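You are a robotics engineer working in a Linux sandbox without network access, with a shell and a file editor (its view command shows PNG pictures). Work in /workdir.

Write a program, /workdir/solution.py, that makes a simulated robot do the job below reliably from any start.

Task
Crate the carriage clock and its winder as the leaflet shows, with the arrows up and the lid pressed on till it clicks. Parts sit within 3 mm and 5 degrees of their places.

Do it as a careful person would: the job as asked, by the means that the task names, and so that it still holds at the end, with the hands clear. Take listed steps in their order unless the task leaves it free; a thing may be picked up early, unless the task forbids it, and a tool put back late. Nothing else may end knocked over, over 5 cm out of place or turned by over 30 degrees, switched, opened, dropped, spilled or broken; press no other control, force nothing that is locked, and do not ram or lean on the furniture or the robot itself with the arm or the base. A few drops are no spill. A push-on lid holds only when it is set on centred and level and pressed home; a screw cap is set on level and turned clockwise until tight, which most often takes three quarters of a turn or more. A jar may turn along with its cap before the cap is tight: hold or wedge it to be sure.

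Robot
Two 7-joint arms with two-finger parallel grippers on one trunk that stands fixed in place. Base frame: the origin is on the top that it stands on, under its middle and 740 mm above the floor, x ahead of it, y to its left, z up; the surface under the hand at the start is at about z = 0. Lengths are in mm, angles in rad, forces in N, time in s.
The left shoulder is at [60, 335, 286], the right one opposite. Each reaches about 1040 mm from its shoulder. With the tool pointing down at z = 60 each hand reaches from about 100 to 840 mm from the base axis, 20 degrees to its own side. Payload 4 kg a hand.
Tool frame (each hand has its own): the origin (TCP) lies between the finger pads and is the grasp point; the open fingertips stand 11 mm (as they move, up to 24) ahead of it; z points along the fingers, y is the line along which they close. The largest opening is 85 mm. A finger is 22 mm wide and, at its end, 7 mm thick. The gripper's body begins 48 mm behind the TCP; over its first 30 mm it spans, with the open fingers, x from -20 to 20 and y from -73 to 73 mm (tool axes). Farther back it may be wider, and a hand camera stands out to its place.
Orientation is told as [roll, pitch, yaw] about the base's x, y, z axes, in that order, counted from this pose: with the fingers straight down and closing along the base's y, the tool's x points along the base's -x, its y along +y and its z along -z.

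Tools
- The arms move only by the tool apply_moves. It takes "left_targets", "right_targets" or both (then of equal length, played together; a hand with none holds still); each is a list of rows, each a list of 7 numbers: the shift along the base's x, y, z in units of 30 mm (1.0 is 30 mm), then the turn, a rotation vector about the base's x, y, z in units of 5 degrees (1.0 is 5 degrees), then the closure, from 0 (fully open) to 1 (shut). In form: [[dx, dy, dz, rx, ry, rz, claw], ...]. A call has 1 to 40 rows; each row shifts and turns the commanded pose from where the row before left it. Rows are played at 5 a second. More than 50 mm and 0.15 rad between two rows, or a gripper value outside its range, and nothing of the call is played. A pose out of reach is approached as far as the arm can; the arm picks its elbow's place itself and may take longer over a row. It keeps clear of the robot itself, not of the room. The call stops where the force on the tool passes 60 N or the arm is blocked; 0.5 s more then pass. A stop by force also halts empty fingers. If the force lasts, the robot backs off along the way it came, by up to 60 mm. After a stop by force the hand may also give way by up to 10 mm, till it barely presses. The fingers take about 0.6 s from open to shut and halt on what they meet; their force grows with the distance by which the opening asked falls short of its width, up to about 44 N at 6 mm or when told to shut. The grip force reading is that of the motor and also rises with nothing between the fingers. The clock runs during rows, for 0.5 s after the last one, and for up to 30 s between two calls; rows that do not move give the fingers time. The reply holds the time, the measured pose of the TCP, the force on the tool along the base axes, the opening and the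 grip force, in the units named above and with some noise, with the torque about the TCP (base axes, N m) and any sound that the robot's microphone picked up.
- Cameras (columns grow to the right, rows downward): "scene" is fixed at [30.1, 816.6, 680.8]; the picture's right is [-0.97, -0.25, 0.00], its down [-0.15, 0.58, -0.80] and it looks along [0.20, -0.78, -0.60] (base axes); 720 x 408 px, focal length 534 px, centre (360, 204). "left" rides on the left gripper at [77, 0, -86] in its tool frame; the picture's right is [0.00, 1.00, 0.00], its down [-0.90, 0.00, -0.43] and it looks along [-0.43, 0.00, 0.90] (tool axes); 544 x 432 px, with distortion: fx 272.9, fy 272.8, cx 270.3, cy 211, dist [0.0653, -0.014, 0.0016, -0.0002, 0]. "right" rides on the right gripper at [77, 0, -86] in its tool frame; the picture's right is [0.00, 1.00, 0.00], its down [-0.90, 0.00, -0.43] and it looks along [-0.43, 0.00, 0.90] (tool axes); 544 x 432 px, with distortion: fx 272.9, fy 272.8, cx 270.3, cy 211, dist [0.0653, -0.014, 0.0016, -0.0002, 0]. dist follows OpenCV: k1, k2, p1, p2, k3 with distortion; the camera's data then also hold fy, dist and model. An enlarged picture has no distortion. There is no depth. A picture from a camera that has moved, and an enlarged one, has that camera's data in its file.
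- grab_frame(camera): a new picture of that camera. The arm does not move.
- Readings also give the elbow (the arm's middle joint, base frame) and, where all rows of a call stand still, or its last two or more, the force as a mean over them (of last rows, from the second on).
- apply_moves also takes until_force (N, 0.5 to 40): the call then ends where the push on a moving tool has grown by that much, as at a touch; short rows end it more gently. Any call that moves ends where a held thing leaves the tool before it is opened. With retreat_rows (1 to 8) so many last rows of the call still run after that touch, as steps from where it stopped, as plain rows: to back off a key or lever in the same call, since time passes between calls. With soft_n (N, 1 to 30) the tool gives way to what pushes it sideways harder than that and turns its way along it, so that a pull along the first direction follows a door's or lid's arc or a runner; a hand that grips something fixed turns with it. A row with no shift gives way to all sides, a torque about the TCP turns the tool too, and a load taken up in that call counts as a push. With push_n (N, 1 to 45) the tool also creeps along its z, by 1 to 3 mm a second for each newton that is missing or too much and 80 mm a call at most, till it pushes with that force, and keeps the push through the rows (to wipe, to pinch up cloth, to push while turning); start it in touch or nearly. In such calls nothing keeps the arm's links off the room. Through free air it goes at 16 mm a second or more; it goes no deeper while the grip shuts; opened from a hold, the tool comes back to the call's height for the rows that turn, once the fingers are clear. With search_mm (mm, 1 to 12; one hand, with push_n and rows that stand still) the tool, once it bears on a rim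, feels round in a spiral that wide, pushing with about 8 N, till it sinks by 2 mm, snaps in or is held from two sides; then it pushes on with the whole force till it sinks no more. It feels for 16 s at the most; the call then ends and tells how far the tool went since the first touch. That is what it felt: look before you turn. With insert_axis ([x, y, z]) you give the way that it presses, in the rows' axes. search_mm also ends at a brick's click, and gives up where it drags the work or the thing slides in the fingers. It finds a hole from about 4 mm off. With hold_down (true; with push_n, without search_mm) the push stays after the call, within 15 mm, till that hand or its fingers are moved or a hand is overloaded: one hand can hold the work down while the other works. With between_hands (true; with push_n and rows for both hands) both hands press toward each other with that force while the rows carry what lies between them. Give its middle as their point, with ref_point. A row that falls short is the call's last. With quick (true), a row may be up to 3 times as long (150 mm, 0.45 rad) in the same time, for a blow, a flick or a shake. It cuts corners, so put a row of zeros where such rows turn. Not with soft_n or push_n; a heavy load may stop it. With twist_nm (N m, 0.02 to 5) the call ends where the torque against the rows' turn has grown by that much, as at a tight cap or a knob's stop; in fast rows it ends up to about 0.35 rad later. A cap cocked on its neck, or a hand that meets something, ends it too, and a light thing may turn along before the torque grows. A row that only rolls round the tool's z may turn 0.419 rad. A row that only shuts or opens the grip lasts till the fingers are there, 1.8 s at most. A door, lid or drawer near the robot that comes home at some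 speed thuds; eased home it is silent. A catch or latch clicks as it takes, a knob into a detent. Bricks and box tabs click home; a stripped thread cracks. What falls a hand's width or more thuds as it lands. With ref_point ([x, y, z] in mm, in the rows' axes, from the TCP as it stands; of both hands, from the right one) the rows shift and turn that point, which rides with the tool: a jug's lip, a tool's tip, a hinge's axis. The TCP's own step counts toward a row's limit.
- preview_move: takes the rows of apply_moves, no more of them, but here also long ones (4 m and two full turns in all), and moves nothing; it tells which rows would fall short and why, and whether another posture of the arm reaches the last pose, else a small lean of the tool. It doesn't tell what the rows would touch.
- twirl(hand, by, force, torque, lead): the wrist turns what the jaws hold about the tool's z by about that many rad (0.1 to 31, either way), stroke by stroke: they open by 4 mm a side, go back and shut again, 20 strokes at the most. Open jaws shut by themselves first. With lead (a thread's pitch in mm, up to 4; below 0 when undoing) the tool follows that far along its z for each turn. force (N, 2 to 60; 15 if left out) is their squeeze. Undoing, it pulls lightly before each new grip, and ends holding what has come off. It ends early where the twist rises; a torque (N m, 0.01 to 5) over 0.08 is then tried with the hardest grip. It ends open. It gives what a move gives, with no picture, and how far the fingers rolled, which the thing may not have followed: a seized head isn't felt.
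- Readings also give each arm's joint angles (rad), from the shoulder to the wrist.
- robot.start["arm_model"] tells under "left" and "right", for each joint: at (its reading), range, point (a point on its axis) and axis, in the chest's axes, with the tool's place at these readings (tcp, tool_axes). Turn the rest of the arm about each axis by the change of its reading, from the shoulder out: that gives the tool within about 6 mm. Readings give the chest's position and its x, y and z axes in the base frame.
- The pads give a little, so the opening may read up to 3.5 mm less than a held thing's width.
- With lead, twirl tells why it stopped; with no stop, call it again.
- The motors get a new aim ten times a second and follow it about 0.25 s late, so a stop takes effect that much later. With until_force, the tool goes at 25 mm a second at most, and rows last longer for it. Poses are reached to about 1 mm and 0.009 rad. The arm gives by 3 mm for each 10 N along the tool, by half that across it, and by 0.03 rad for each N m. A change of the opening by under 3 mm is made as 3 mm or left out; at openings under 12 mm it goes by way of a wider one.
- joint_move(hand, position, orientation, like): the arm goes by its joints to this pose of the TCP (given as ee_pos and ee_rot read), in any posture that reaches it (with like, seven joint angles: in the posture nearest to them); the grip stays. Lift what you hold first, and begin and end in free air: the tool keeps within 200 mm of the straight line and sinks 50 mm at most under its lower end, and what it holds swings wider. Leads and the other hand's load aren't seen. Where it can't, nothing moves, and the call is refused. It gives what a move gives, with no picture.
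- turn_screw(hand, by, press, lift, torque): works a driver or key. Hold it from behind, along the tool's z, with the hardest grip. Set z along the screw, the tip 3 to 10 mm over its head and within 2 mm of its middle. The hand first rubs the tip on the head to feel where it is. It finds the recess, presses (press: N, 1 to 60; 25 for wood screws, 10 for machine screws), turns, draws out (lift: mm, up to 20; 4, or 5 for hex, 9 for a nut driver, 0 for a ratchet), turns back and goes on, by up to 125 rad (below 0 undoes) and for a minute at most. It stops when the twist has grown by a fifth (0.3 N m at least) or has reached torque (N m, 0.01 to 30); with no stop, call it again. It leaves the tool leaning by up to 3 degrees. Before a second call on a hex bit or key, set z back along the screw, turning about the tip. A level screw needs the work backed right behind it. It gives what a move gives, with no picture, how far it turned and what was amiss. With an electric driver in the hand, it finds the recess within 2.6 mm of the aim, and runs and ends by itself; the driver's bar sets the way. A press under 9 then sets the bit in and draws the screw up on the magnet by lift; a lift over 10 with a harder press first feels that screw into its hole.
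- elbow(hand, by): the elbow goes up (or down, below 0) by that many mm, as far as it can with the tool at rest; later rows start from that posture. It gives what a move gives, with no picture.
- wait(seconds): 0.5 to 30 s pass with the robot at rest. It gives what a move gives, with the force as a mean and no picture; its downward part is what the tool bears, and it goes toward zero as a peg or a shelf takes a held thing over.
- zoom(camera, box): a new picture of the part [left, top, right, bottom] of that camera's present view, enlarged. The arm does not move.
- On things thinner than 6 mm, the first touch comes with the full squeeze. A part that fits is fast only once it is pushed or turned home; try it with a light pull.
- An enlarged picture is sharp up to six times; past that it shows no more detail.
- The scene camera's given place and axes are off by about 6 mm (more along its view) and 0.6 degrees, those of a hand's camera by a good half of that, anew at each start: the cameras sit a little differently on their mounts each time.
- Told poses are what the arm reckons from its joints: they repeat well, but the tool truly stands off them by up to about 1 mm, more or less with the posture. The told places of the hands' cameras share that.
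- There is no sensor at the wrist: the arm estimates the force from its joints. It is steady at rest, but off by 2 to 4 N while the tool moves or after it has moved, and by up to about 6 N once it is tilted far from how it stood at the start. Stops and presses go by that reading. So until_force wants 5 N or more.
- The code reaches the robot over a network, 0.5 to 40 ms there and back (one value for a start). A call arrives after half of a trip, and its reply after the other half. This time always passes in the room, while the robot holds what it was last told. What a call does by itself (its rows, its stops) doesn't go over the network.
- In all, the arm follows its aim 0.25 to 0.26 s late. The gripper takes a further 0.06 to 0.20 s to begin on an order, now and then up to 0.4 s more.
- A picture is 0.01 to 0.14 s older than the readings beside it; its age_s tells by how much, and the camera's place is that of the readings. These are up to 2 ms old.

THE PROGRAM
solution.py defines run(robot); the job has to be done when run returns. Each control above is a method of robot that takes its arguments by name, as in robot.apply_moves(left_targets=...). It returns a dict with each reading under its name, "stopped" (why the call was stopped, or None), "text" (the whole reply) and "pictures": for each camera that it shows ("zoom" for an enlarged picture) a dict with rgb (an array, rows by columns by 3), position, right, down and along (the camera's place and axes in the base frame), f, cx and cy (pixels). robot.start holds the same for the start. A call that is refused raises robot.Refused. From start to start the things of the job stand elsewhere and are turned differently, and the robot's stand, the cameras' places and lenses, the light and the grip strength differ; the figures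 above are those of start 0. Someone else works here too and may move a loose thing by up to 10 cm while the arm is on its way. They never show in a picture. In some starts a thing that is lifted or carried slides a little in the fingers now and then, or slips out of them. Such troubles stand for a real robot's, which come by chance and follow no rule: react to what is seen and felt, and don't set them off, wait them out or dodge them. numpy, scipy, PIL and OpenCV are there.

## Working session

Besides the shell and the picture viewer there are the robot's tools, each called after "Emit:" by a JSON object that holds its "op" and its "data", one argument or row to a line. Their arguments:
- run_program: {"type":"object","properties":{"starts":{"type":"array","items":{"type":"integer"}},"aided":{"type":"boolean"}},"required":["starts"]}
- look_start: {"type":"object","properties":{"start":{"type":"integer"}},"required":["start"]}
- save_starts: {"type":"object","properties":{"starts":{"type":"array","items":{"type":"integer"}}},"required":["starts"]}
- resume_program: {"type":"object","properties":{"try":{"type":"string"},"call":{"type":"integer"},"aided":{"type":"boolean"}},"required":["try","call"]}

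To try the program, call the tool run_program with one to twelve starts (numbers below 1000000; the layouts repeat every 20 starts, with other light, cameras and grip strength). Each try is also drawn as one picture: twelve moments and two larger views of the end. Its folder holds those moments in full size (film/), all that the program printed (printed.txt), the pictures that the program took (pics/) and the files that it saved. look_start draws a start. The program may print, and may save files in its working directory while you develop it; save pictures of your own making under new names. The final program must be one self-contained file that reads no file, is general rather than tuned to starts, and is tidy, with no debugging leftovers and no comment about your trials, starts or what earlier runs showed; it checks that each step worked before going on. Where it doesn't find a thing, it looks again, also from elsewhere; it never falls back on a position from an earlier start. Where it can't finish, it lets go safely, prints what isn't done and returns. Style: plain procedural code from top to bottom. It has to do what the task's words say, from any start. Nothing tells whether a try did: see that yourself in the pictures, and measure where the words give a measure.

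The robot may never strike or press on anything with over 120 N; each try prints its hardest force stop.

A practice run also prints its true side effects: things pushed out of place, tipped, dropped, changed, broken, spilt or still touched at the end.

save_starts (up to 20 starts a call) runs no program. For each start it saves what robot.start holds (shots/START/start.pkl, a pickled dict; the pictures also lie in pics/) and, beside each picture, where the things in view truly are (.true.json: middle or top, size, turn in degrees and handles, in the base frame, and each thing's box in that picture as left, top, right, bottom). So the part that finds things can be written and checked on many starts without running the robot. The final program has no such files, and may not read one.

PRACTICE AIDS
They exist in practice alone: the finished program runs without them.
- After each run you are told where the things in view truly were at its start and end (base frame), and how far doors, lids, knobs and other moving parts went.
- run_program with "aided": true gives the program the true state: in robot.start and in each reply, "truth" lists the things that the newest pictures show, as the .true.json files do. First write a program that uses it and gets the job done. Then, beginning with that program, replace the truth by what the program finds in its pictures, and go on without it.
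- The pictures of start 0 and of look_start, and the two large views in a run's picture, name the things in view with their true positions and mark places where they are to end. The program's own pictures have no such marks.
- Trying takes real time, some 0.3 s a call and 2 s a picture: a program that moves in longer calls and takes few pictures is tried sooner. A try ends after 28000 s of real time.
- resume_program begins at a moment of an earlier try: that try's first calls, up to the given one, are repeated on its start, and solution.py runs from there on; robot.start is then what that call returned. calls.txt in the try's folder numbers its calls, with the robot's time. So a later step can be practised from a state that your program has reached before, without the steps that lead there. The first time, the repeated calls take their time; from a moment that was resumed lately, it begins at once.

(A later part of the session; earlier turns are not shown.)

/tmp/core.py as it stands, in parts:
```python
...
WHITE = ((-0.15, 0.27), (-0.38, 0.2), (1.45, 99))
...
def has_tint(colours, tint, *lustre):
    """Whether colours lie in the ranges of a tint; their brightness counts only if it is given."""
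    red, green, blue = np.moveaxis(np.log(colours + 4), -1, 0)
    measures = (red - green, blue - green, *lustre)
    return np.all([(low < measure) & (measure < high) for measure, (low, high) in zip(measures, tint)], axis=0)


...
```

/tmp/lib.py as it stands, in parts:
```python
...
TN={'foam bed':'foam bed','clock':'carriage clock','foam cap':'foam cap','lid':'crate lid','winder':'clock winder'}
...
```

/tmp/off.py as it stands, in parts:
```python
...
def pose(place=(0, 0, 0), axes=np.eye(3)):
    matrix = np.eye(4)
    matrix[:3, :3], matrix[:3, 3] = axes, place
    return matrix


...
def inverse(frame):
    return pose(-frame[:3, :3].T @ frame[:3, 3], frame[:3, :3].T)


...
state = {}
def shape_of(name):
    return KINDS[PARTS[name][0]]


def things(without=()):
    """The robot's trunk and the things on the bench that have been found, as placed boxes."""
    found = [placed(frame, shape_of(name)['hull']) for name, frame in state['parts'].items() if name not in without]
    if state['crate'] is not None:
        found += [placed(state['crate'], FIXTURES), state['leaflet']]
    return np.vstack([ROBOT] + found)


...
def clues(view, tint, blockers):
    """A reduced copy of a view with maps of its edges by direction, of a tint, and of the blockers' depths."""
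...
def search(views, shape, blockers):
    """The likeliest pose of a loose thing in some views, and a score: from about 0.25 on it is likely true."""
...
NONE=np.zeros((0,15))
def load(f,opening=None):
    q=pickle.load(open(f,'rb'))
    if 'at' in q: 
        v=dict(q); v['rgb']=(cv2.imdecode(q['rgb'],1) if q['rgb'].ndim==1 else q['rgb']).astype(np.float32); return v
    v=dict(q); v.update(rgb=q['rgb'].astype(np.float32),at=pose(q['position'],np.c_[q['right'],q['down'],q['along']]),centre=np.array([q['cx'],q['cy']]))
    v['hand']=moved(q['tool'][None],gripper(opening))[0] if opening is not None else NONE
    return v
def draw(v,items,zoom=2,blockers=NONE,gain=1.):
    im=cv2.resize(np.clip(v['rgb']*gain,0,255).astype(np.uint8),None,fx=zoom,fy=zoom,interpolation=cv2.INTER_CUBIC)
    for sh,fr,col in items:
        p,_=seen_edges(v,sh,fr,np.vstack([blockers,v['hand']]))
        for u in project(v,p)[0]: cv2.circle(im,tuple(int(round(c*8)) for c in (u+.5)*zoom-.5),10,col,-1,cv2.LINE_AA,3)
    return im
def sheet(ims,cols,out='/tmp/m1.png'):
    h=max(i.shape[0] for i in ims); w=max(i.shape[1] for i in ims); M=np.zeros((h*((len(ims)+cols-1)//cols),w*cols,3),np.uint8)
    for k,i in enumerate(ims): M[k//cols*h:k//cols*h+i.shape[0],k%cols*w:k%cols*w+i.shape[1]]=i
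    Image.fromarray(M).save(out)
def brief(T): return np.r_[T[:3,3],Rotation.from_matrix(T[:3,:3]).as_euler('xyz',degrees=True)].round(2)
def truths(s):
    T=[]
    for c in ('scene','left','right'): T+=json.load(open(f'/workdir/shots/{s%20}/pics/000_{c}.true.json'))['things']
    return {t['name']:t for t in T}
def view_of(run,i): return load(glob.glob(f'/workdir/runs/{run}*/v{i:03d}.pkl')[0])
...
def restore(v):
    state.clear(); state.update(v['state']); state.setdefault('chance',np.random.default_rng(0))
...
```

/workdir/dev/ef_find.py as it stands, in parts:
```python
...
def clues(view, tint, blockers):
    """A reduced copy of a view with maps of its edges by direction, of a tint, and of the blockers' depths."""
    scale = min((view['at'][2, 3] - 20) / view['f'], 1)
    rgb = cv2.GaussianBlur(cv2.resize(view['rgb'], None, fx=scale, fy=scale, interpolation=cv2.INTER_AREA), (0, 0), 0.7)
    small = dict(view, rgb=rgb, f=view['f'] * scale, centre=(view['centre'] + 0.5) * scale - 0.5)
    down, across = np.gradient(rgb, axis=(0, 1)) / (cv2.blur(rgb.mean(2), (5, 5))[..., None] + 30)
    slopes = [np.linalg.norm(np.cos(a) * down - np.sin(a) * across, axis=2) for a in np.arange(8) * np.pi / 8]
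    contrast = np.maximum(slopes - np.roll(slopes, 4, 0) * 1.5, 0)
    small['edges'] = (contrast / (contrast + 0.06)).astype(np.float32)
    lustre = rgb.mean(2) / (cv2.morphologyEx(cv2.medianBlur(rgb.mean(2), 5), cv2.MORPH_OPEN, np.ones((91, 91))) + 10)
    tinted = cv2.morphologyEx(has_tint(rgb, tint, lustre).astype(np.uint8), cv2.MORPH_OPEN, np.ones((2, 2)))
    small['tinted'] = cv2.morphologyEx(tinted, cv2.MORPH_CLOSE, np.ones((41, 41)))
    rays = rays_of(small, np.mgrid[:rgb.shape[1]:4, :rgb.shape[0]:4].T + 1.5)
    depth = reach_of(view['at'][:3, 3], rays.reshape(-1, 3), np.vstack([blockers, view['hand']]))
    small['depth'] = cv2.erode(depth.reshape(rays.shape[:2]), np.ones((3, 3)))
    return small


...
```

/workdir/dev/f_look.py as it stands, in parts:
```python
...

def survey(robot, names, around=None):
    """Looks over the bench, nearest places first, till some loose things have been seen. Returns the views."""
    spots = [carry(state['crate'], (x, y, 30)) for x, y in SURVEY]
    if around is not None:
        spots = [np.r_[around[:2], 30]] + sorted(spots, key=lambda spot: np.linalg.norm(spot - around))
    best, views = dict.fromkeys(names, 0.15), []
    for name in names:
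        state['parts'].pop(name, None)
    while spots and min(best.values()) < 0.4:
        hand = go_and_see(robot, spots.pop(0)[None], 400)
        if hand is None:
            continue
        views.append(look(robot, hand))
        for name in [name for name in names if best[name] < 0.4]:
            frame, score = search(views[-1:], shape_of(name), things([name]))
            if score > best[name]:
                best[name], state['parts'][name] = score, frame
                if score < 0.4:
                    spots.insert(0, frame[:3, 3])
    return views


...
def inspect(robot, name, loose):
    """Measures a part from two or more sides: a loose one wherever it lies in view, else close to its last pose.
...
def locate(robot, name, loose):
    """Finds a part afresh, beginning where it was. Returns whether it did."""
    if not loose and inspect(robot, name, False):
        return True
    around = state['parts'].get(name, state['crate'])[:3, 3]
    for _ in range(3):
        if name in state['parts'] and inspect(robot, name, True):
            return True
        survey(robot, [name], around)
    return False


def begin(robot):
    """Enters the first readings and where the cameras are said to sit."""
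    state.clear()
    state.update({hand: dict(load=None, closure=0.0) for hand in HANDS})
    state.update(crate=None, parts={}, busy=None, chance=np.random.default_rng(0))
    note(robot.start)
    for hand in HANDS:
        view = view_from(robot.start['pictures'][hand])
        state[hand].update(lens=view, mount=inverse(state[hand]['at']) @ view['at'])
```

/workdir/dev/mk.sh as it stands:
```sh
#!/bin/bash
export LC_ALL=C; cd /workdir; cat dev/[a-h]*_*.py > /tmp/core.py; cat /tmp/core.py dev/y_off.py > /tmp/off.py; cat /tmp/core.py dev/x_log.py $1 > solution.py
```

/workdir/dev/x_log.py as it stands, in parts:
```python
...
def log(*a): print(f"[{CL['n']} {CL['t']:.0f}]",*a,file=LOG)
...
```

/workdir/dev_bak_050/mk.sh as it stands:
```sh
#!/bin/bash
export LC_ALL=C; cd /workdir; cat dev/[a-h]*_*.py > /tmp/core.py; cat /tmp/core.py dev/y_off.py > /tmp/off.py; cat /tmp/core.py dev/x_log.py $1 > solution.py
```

View /tmp/s231.png

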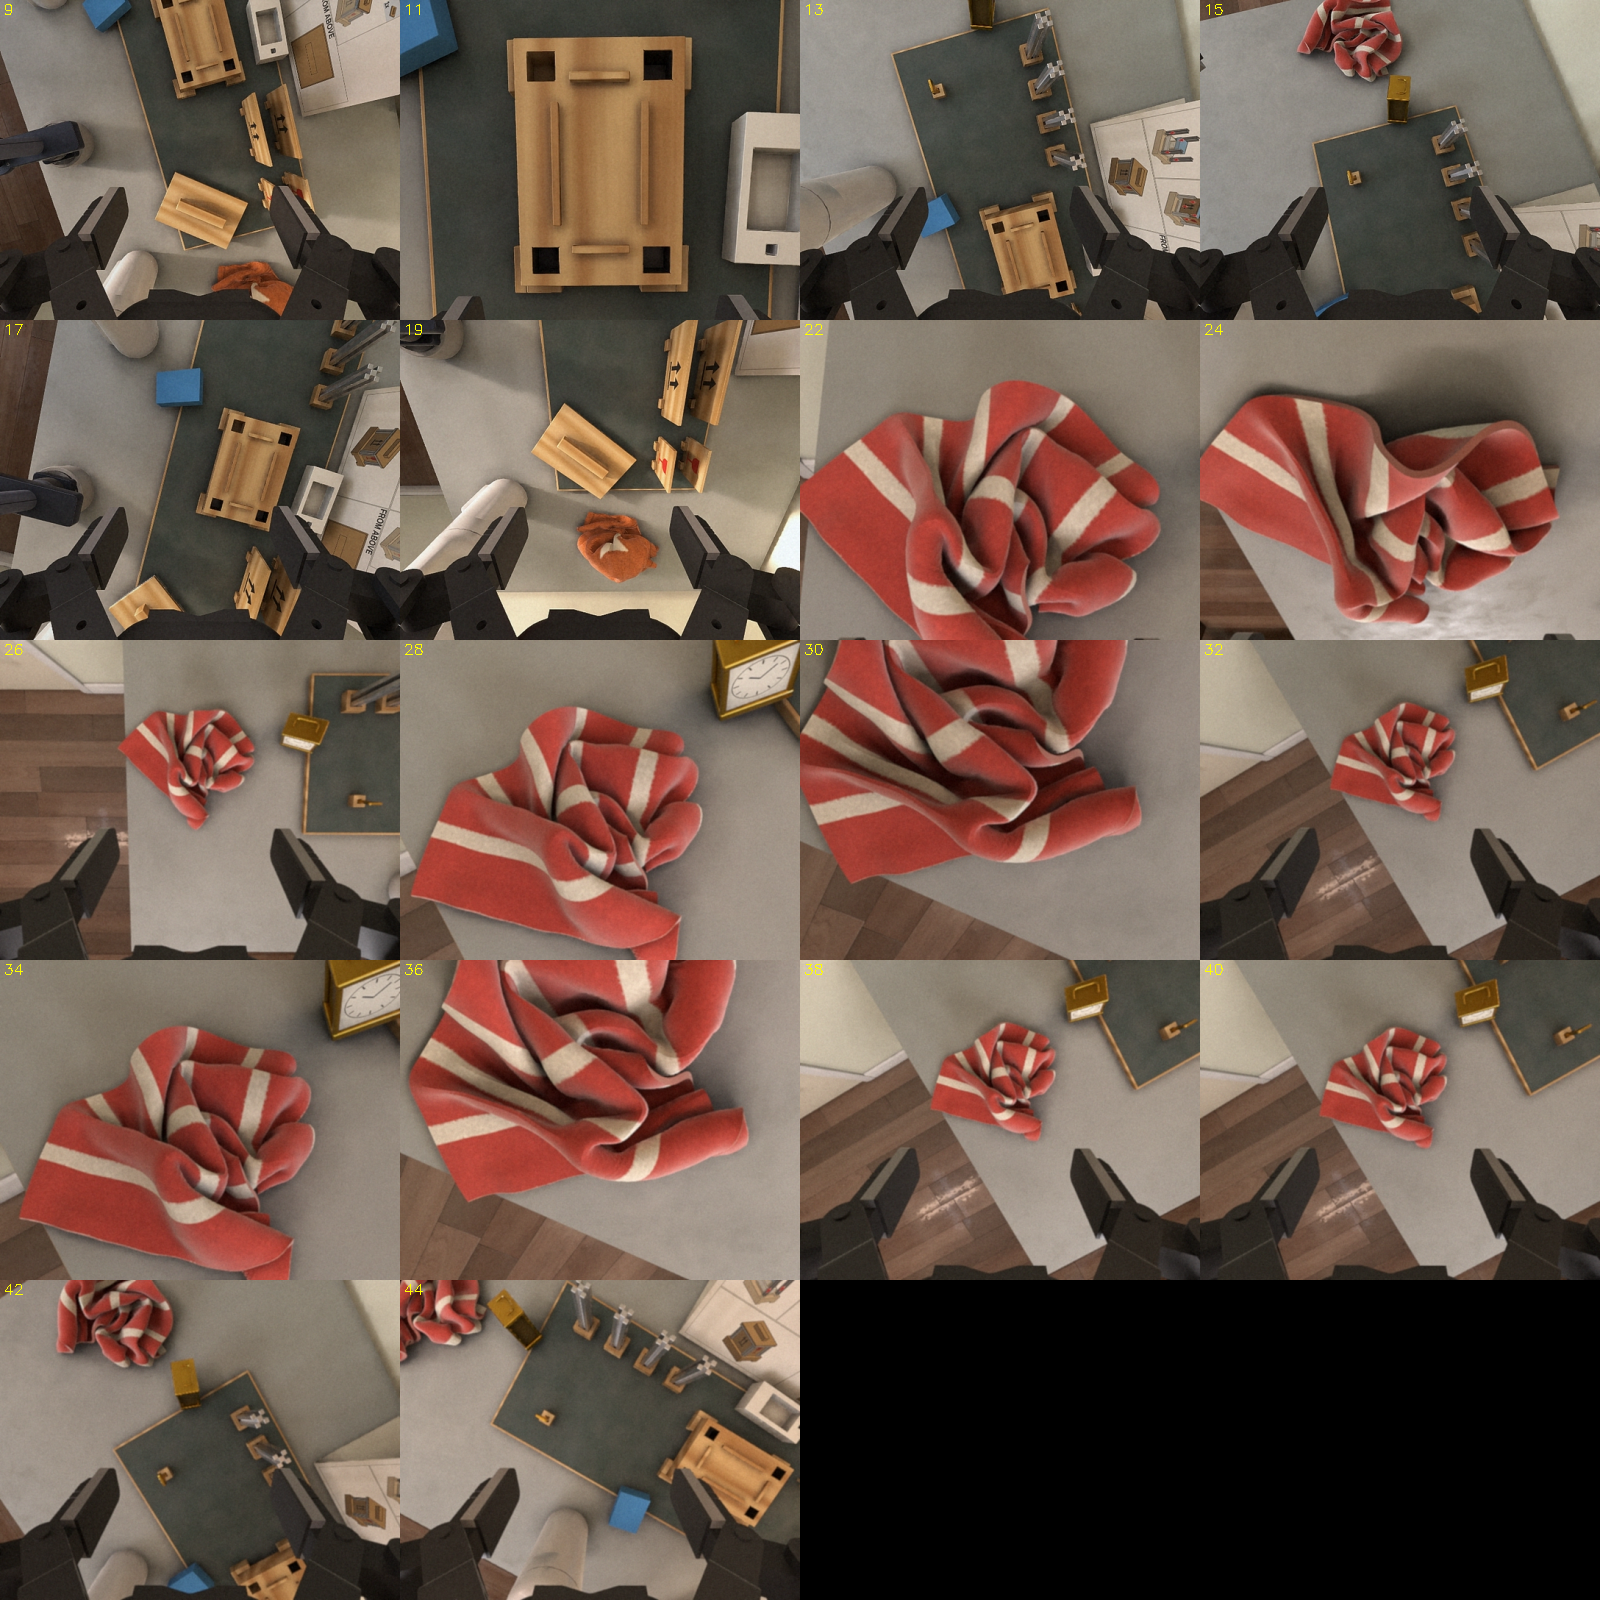

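```bash
cd /workdir; cat dev/y_off.py; nproc; ls runs | wc -l; ls -d runs/*/log.txt | wc -l
```

```text
# offline helpers
import pickle,glob,json,time,sys
from PIL import Image
np.set_printoptions(precision=2,suppress=True,linewidth=170)
NONE=np.zeros((0,15))
def load(f,opening=None):
    q=pickle.load(open(f,'rb'))
    if 'at' in q: 
        v=dict(q); v['rgb']=(cv2.imdecode(q['rgb'],1) if q['rgb'].ndim==1 else q['rgb']).astype(np.float32); return v
    v=dict(q); v.update(rgb=q['rgb'].astype(np.float32),at=pose(q['position'],np.c_[q['right'],q['down'],q['along']]),centre=np.array([q['cx'],q['cy']]))
    v['hand']=moved(q['tool'][None],gripper(opening))[0] if opening is not None else NONE
    return v
def draw(v,items,zoom=2,blockers=NONE,gain=1.):
    im=cv2.resize(np.clip(v['rgb']*gain,0,255).astype(np.uint8),None,fx=zoom,fy=zoom,interpolation=cv2.INTER_CUBIC)
    for sh,fr,col in items:
        p,_=seen_edges(v,sh,fr,np.vstack([blockers,v['hand']]))
        for u in project(v,p)[0]: cv2.circle(im,tuple(int(round(c*8)) for c in (u+.5)*zoom-.5),10,col,-1,cv2.LINE_AA,3)
    return im
def sheet(ims,cols,out='/tmp/m1.png'):
    h=max(i.shape[0] for i in ims); w=max(i.shape[1] for i in ims); M=np.zeros((h*((len(ims)+cols-1)//cols),w*cols,3),np.uint8)
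    for k,i in enumerate(ims): M[k//cols*h:k//cols*h+i.shape[0],k%cols*w:k%cols*w+i.shape[1]]=i
    Image.fromarray(M).save(out)
def brief(T): return np.r_[T[:3,3],Rotation.from_matrix(T[:3,:3]).as_euler('xyz',degrees=True)].round(2)
def truths(s):
    T=[]
    for c in ('scene','left','right'): T+=json.load(open(f'/workdir/shots/{s%20}/pics/000_{c}.true.json'))['things']
    return {t['name']:t for t in T}
def view_of(run,i): return load(glob.glob(f'/workdir/runs/{run}*/v{i:03d}.pkl')[0])
def fits_of(run): return pickle.load(open(glob.glob(f'/workdir/runs/{run}*/fits.pkl')[0],'rb'))
def restore(v):
    state.clear(); state.update(v['state']); state.setdefault('chance',np.random.default_rng(0))
def showfit(run,k,zoom=1,which=None):
    f=fits_of(run)[k]; sh=f['shape']
    return [draw(view_of(run,i),[(sh,f['result'][0],(255,0,255))],zoom,f['blockers']) for i in f['views'][which or slice(None)]]
def prof(v,frame,a,b,w=(0,0,0),thr=4,res=0.05):
    from scipy.ndimage import gaussian_filter1d as g
    from scipy.signal import find_peaks
    a=np.array(a,float);b=np.array(b,float);L=np.linalg.norm(b-a);s=np.arange(0,L,res); acc=0
    for k in np.linspace(-1,1,15):
        u=project(v,carry(frame,a+np.outer(s/L,b-a)+k*np.array(w)))[0]
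        acc=acc+cv2.remap(v['rgb'],u[None].astype(np.float32),None,cv2.INTER_CUBIC)[0]/15
    d=g(acc,0.12/res,axis=0,order=1)/res; m=np.linalg.norm(d,axis=1)
    pk,_=find_peaks(m,height=thr,prominence=thr); i=np.argmax(abs(b-a))
    return [(round(float((a+(b-a)*s[k]/L)[i]),2),int(np.sign(d[k].sum())*m[k])) for k in pk]
def ortho(v,frame,o,u,w,U,W,res=8,gain=1.,tick=5):
    a,b=np.meshgrid(np.arange(U[0],U[1],1/res),np.arange(W[1],W[0],-1/res))
    P=np.array(o,float)+a[...,None]*np.array(u)+b[...,None]*np.array(w)
    im=np.clip(gain*cv2.remap(v['rgb'],project(v,carry(frame,P))[0].astype(np.float32),None,cv2.INTER_CUBIC),0,255).astype(np.uint8)
    for x in range(int(np.ceil(U[0]/tick))*tick,int(U[1]),tick):
        for y in range(int(np.ceil(W[0]/tick))*tick,int(W[1]),tick):
            cv2.circle(im,(int((x-U[0])*res),int((W[1]-y)*res)),2 if x%(2*tick)==0 and y%(2*tick)==0 else 1,(0,255,255) if x*y else (255,0,0),-1)
    return im
2
216
153
```

```bash
cd /workdir; cat > /tmp/ev.py <<'EOF'
import os; os.environ['OMP_NUM_THREADS']=os.environ['OPENBLAS_NUM_THREADS']='1'
exec(open('/tmp/off.py').read()); import re
cv2.setNumThreads(1)
NAME=sys.argv[1]; TN={'foam bed':'foam bed','clock':'carriage clock','foam cap':'foam cap','lid':'crate lid'}
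jobs=[]; seen=set()
for f in sorted(glob.glob('/workdir/runs/0[3-5]*/log.txt'),reverse=True):
    d=os.path.dirname(f); s=int(d.split('start')[1]); m=re.search(r'find_leaflet v(\[.*?\])',open(f).read())
    if m and s not in seen and int(os.path.basename(d)[:3])>=int(sys.argv[3]):
        seen.add(s); jobs+=[(d,s,i) for i in eval(m.group(1))]
def job(a):
    d,s,i=a; v=load(f'{d}/v{i:03d}.pkl'); restore(v); state['parts']={k:x for k,x in state['parts'].items() if k not in TN}
    fr,sc=search([v],shape_of(NAME),things([NAME])); T=np.array(truths(s)[TN[NAME]]['centre'])
    return os.path.basename(d),i,round(float(sc),2),round(float(np.linalg.norm(fr[:3,3]-T))),brief(inverse(state['crate'])@fr).round().tolist()
from multiprocessing import Pool
R=Pool(2).map(job,jobs,4); pickle.dump(R,open(sys.argv[2],'wb'))
t=np.array([r[2] for r in R if r[3]<25]); f=np.array([r[2] for r in R if r[3]>=25])
print(len(seen),'runs; true',len(t),np.percentile(t,[0,5,25,50,75]),'false',len(f),np.percentile(f,[50,75,90,97,100]),'false>=.15:',(f>=.15).sum(),'>=.4:',(f>=.4).sum())
for r in sorted([r for r in R if r[3]>=25],key=lambda r:-r[2])[:14]: print(r)
EOF
time python3 /tmp/ev.py "foam bed" /tmp/evA.pkl 40
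```

```text
44 runs; true 86 [0.48 0.66 0.8  0.85 0.89] false 52 [0.31 0.37 0.43 0.56 0.65] false>=.15: 43 >=.4: 11
('048_start193', 9, 0.65, 368, [245.0, -79.0, 74.0, 156.0, 87.0, -66.0])
('048_start196', 7, 0.59, 452, [268.0, -34.0, 78.0, -46.0, 82.0, 39.0])
('045_start165', 8, 0.53, 523, [294.0, -55.0, 75.0, 86.0, 85.0, -159.0])
('052_start175', 8, 0.5, 410, [186.0, -95.0, 76.0, -179.0, 82.0, -14.0])
('040_start126', 8, 0.45, 544, [328.0, -92.0, 82.0, -139.0, 70.0, 56.0])
('052_start166', 6, 0.43, 706, [502.0, -30.0, 31.0, 20.0, 8.0, 54.0])
('051_start171', 9, 0.43, 161, [79.0, -5.0, 70.0, -2.0, -1.0, -89.0])
('045_start165', 10, 0.43, 285, [-505.0, 35.0, 61.0, 90.0, 84.0, -12.0])
('041_start158', 6, 0.42, 66, [-164.0, -2.0, 77.0, -61.0, 83.0, 119.0])
('051_start171', 6, 0.4, 714, [-681.0, 4.0, 24.0, -170.0, 3.0, 77.0])
('041_start143', 7, 0.4, 301, [41.0, 173.0, 44.0, -6.0, 22.0, 12.0])
('056_start231', 7, 0.38, 700, [-663.0, -14.0, 62.0, -149.0, 84.0, 61.0])
('048_start193', 6, 0.37, 581, [-629.0, 15.0, 31.0, 17.0, -7.0, 46.0])
('041_start142', 6, 0.37, 769, [541.0, -45.0, 21.0, 15.0, -0.0, 117.0])
real	2m11.852s
user	3m58.952s
sys	0m18.291s
```

```bash
cd /workdir; cat > /tmp/ev2.py <<'EOF'
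exec(open('/tmp/off.py').read())
R=pickle.load(open(sys.argv[1],'rb')); ims=[]; NAME=sys.argv[2]
for r in sorted([r for r in R if r[3]>=25],key=lambda r:-r[2])[:12]:
    v=view_of(r[0],r[1]); restore(v); F=state['crate']@pose(r[4][:3],Rotation.from_euler('xyz',r[4][3:],degrees=True).as_matrix())
    im=draw(v,[(shape_of(NAME),F,(255,0,255))],1); c=clues(v,shape_of(NAME)['tint'],NONE); t=cv2.resize(c['tinted'],im.shape[1::-1],interpolation=0)
    cs,_=cv2.findContours(t,cv2.RETR_LIST,cv2.CHAIN_APPROX_NONE); cv2.drawContours(im,cs,-1,(0,255,0),1); ims.append(im)
sheet(ims,3)
EOF
python3 /tmp/ev2.py /tmp/evA.pkl "foam bed"
```

```text
(no output)
```

View /tmp/m1.png

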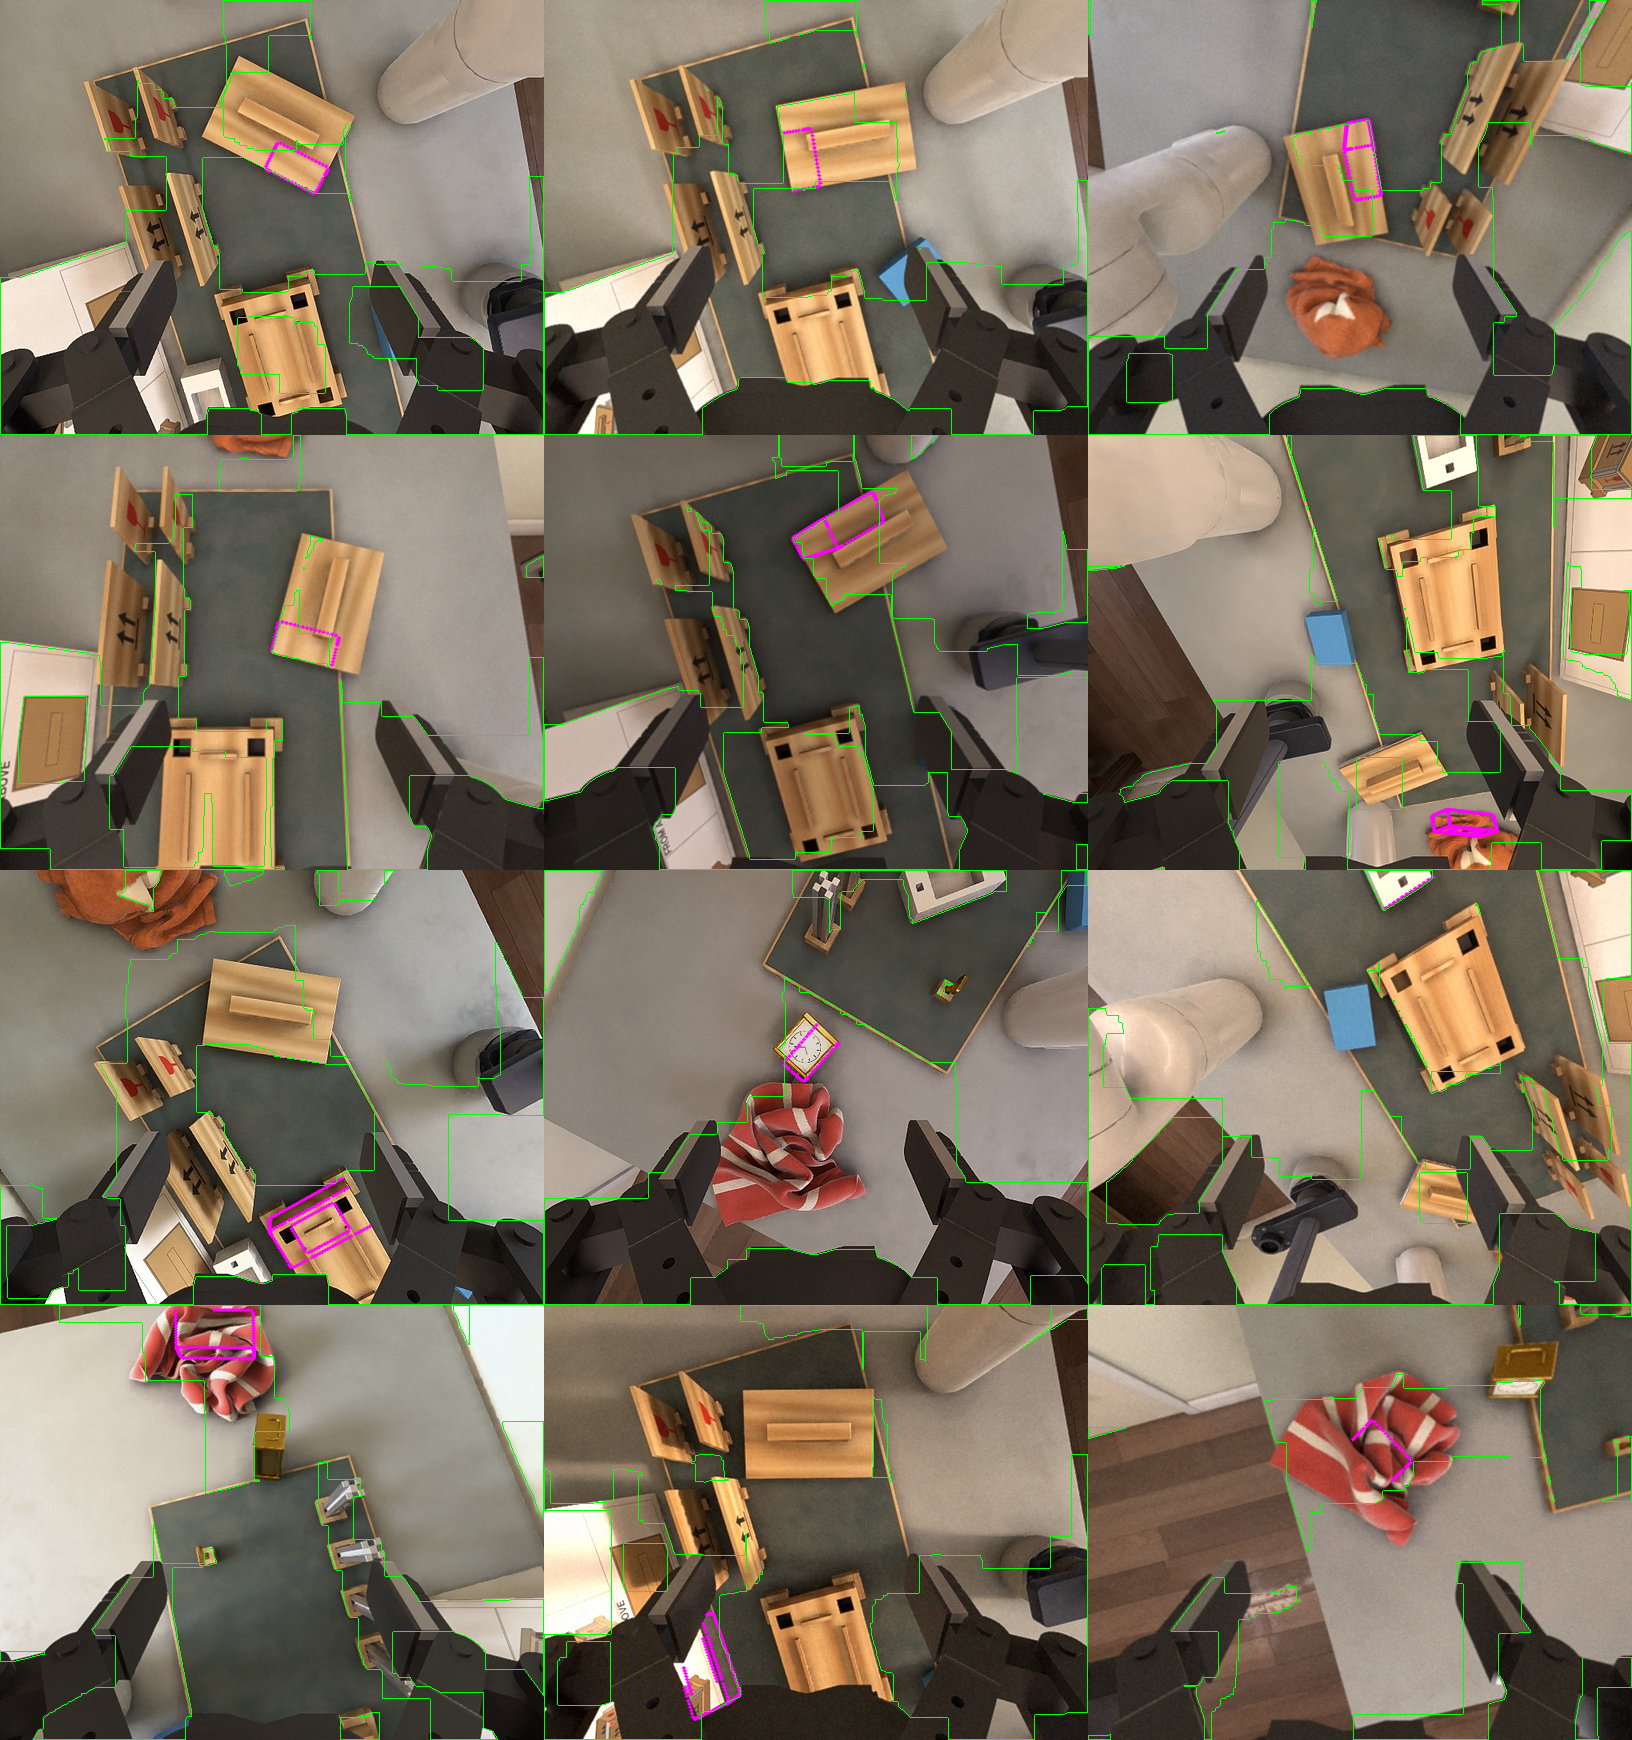

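```bash
cd /workdir; python3 - <<'EOF'
p='dev/ef_find.py'; s=open(p).read()
old="""    small['tinted'] = cv2.morphologyEx(tinted, cv2.MORPH_CLOSE, np.ones((41, 41)))
"""
new="""    small['tinted'] = cv2.morphologyEx(tinted, cv2.MORPH_CLOSE, np.ones((41, 41)))
    if tint is WHITE:       # the gaps that are filled may be shadows, but not things of another hue
        small['tinted'] &= has_tint(rgb, tint)
"""
assert old in s; s=s.replace(old,new); open(p,'w').write(s)
p='dev/f_look.py'; s=open(p).read()
old='''def survey(robot, names, around=None):
    """Looks over the bench, nearest places first, till some loose things have been seen. Returns the views."""
'''
new='''def survey(robot, names, around=None, doubted=()):
    """Looks over the bench, nearest places first, till some loose things have been seen. Returns the views.

    What is seen near a doubted place counts for less.
    """
'''
assert old in s; s=s.replace(old,new)
old='''            frame, score = search(views[-1:], shape_of(name), things([name]))
'''
new='''            frame, score = search(views[-1:], shape_of(name), things([name]))
            score /= 1 + sum(np.linalg.norm(frame[:3, 3] - place) < 120 for place in doubted)
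'''
assert old in s; s=s.replace(old,new)
old=s[s.index("    if not loose and inspect(robot, name, False):"):s.index("def begin(robot):")]
new='''    if name in state['parts'] and ((not loose and inspect(robot, name, False)) or inspect(robot, name, True)):
        return True
    around, doubted = state['parts'].get(name, state['crate'])[:3, 3], []
    for _ in range(4):
        survey(robot, [name], around, doubted)
        if name in state['parts']:
            if inspect(robot, name, True):
                return True
            doubted.append(state['parts'][name][:3, 3])
    return False


'''
s=s.replace(old,new); open(p,'w').write(s)
EOF
bash dev/mk.sh; time python3 /tmp/ev.py "foam bed" /tmp/evB.pkl 40; python3 /tmp/ev2.py /tmp/evB.pkl "foam bed"
```

```text
44 runs; true 89 [0.48 0.6  0.8  0.86 0.89] false 49 [0.   0.25 0.34 0.4  0.47] false>=.15: 22 >=.4: 2
('041_start158', 6, 0.47, 66, [-164.0, -2.0, 77.0, 118.0, 83.0, 119.0])
('041_start152', 7, 0.43, 432, [254.0, 25.0, 78.0, 132.0, 78.0, 54.0])
('040_start122', 6, 0.36, 42, [-220.0, 53.0, 29.0, -180.0, -1.0, 126.0])
('053_start164', 6, 0.35, 760, [535.0, -147.0, 42.0, 1.0, 28.0, -4.0])
('048_start186', 7, 0.34, 261, [8.0, 174.0, 47.0, 6.0, 32.0, 18.0])
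('048_start180', 7, 0.34, 274, [8.0, 172.0, 49.0, -5.0, 24.0, 12.0])
('041_start143', 7, 0.33, 304, [46.0, 169.0, 51.0, -4.0, 25.0, 13.0])
('053_start167', 7, 0.31, 515, [289.0, 74.0, 78.0, 72.0, 79.0, 69.0])
('051_start171', 6, 0.31, 393, [-218.0, -174.0, 42.0, -167.0, 8.0, -177.0])
('056_start231', 5, 0.28, 315, [-24.0, -173.0, 38.0, -166.0, 0.0, -179.0])
('053_start160', 8, 0.28, 262, [-12.0, 177.0, 36.0, -2.0, 22.0, 12.0])
('048_start192', 7, 0.28, 263, [19.0, 173.0, 50.0, -5.0, 30.0, 18.0])
('041_start147', 7, 0.25, 270, [4.0, 184.0, 29.0, 172.0, 5.0, 3.0])
('040_start126', 8, 0.25, 252, [-9.0, 183.0, 29.0, 180.0, 0.0, -0.0])
real	2m7.142s
user	3m50.924s
sys	0m17.479s
```

View /tmp/m1.png

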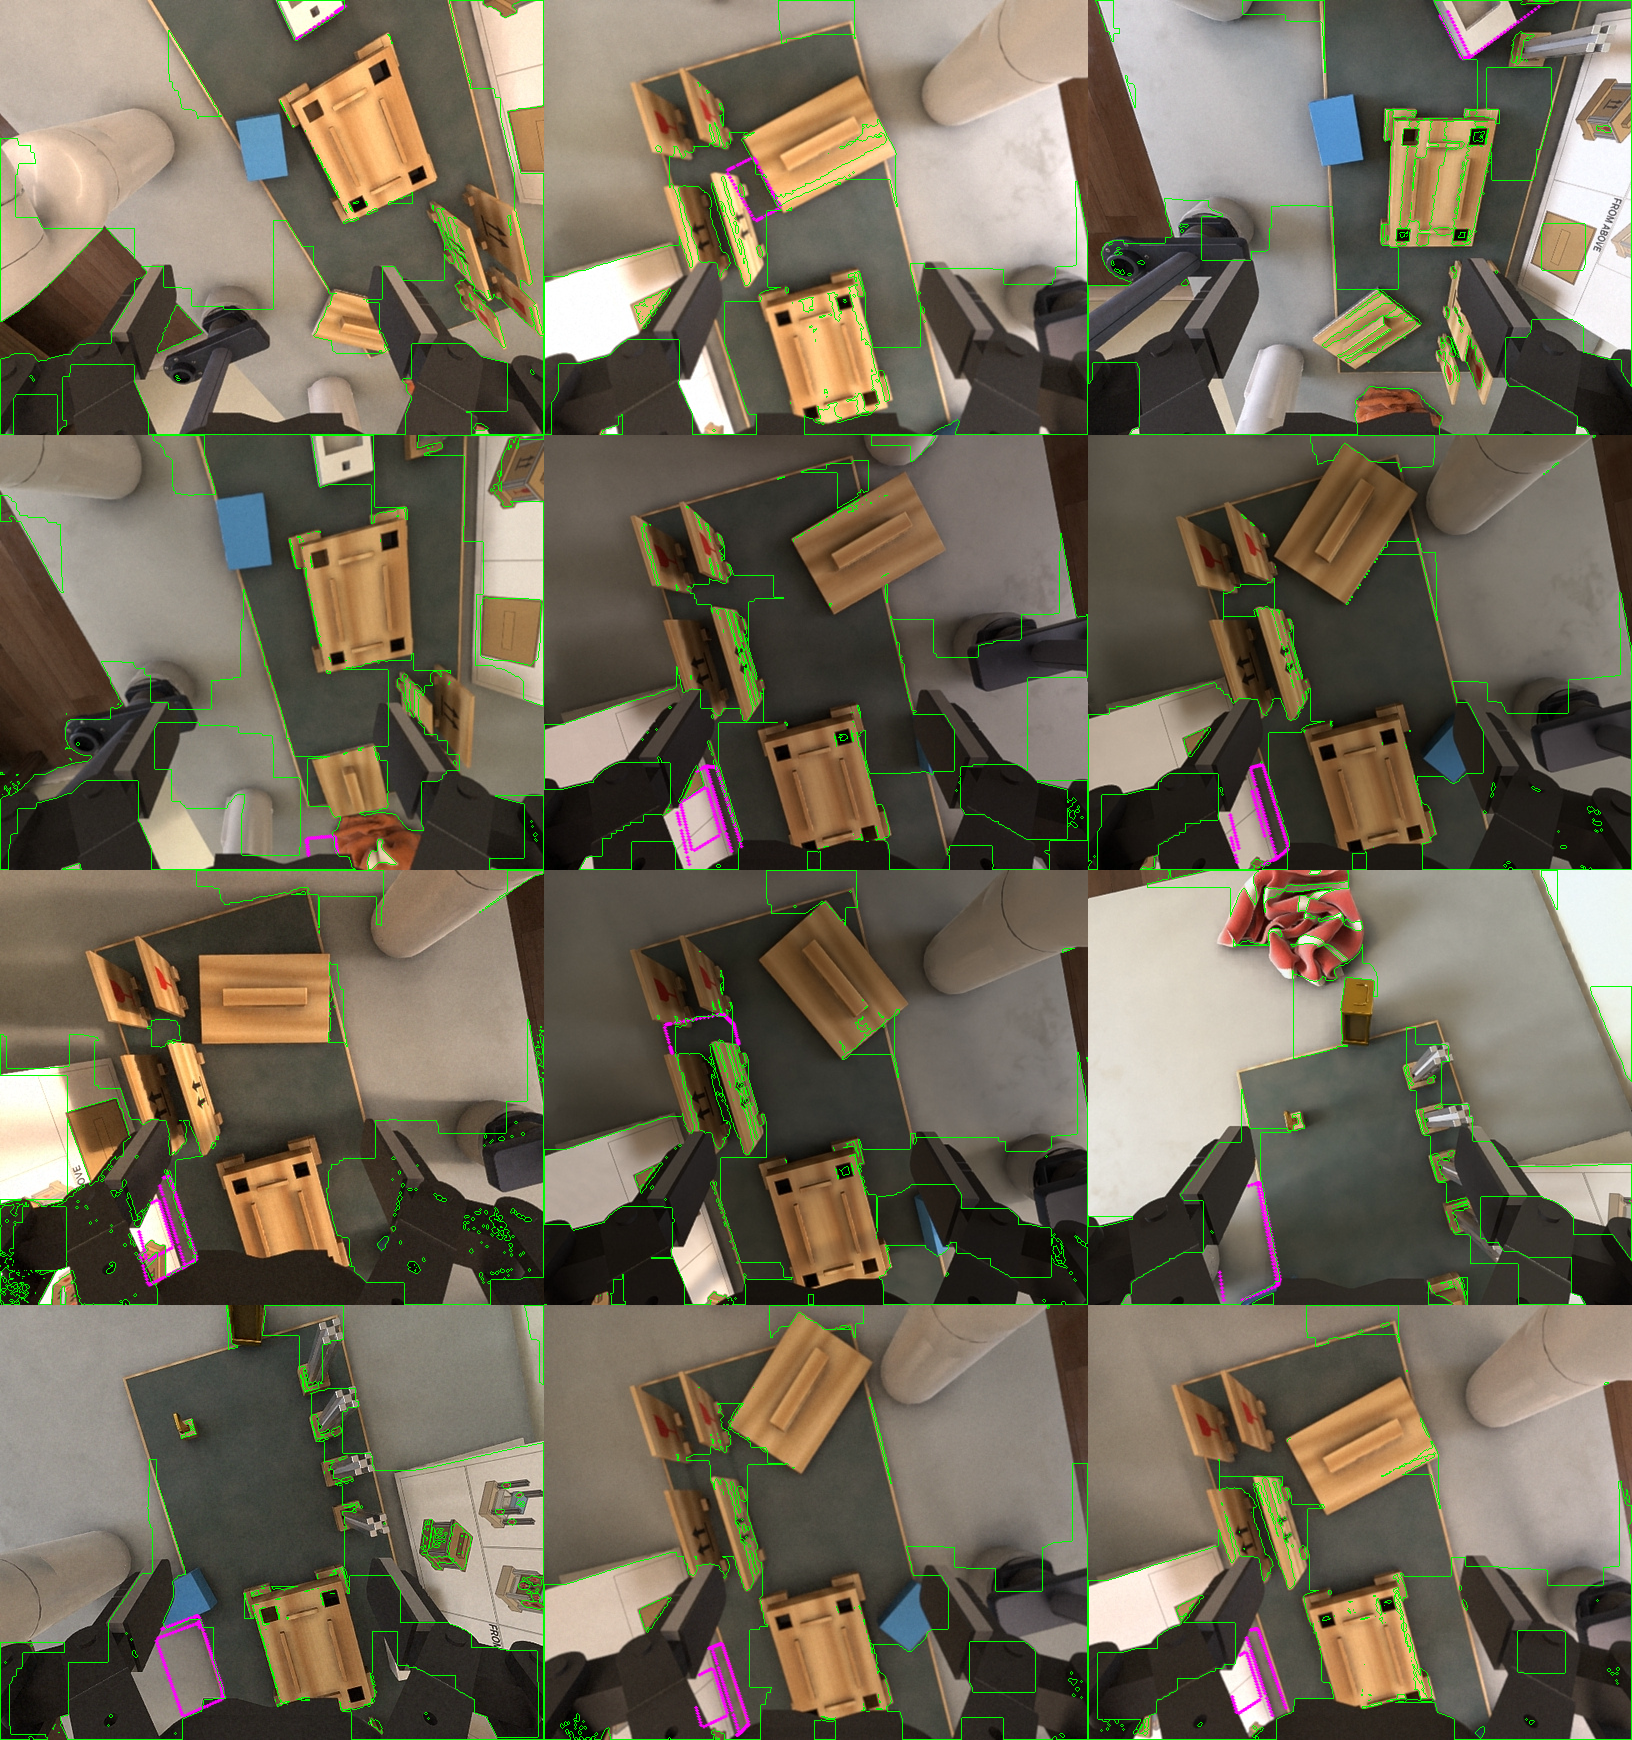

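```bash
cd /workdir; bash dev/mk.sh; wc /tmp/core.py; awk 'length>120' /tmp/core.py; ls dev; cat dev/mk.sh
```

```text
 1533 10572 78144 /tmp/core.py
a_head.py
b_geom.py
c_parts.py
d_arm.py
e_edges.py
ef_find.py
f_look.py
g_plan.py
h_work.py
lg
lib0.py
lidsite.py
mk.sh
mont.py
odd
ortho.py
strip.py
survey.pkl
vs
x_exp.py
x_exp2.py
x_log.py
x_res.py
x_util.py
y_fake.py
y_off.py
y_sim.py
#!/bin/bash
export LC_ALL=C; cd /workdir; cat dev/[a-h]*_*.py > /tmp/core.py; cat /tmp/core.py dev/y_off.py > /tmp/off.py; cat /tmp/core.py dev/x_log.py $1 > solution.py
```

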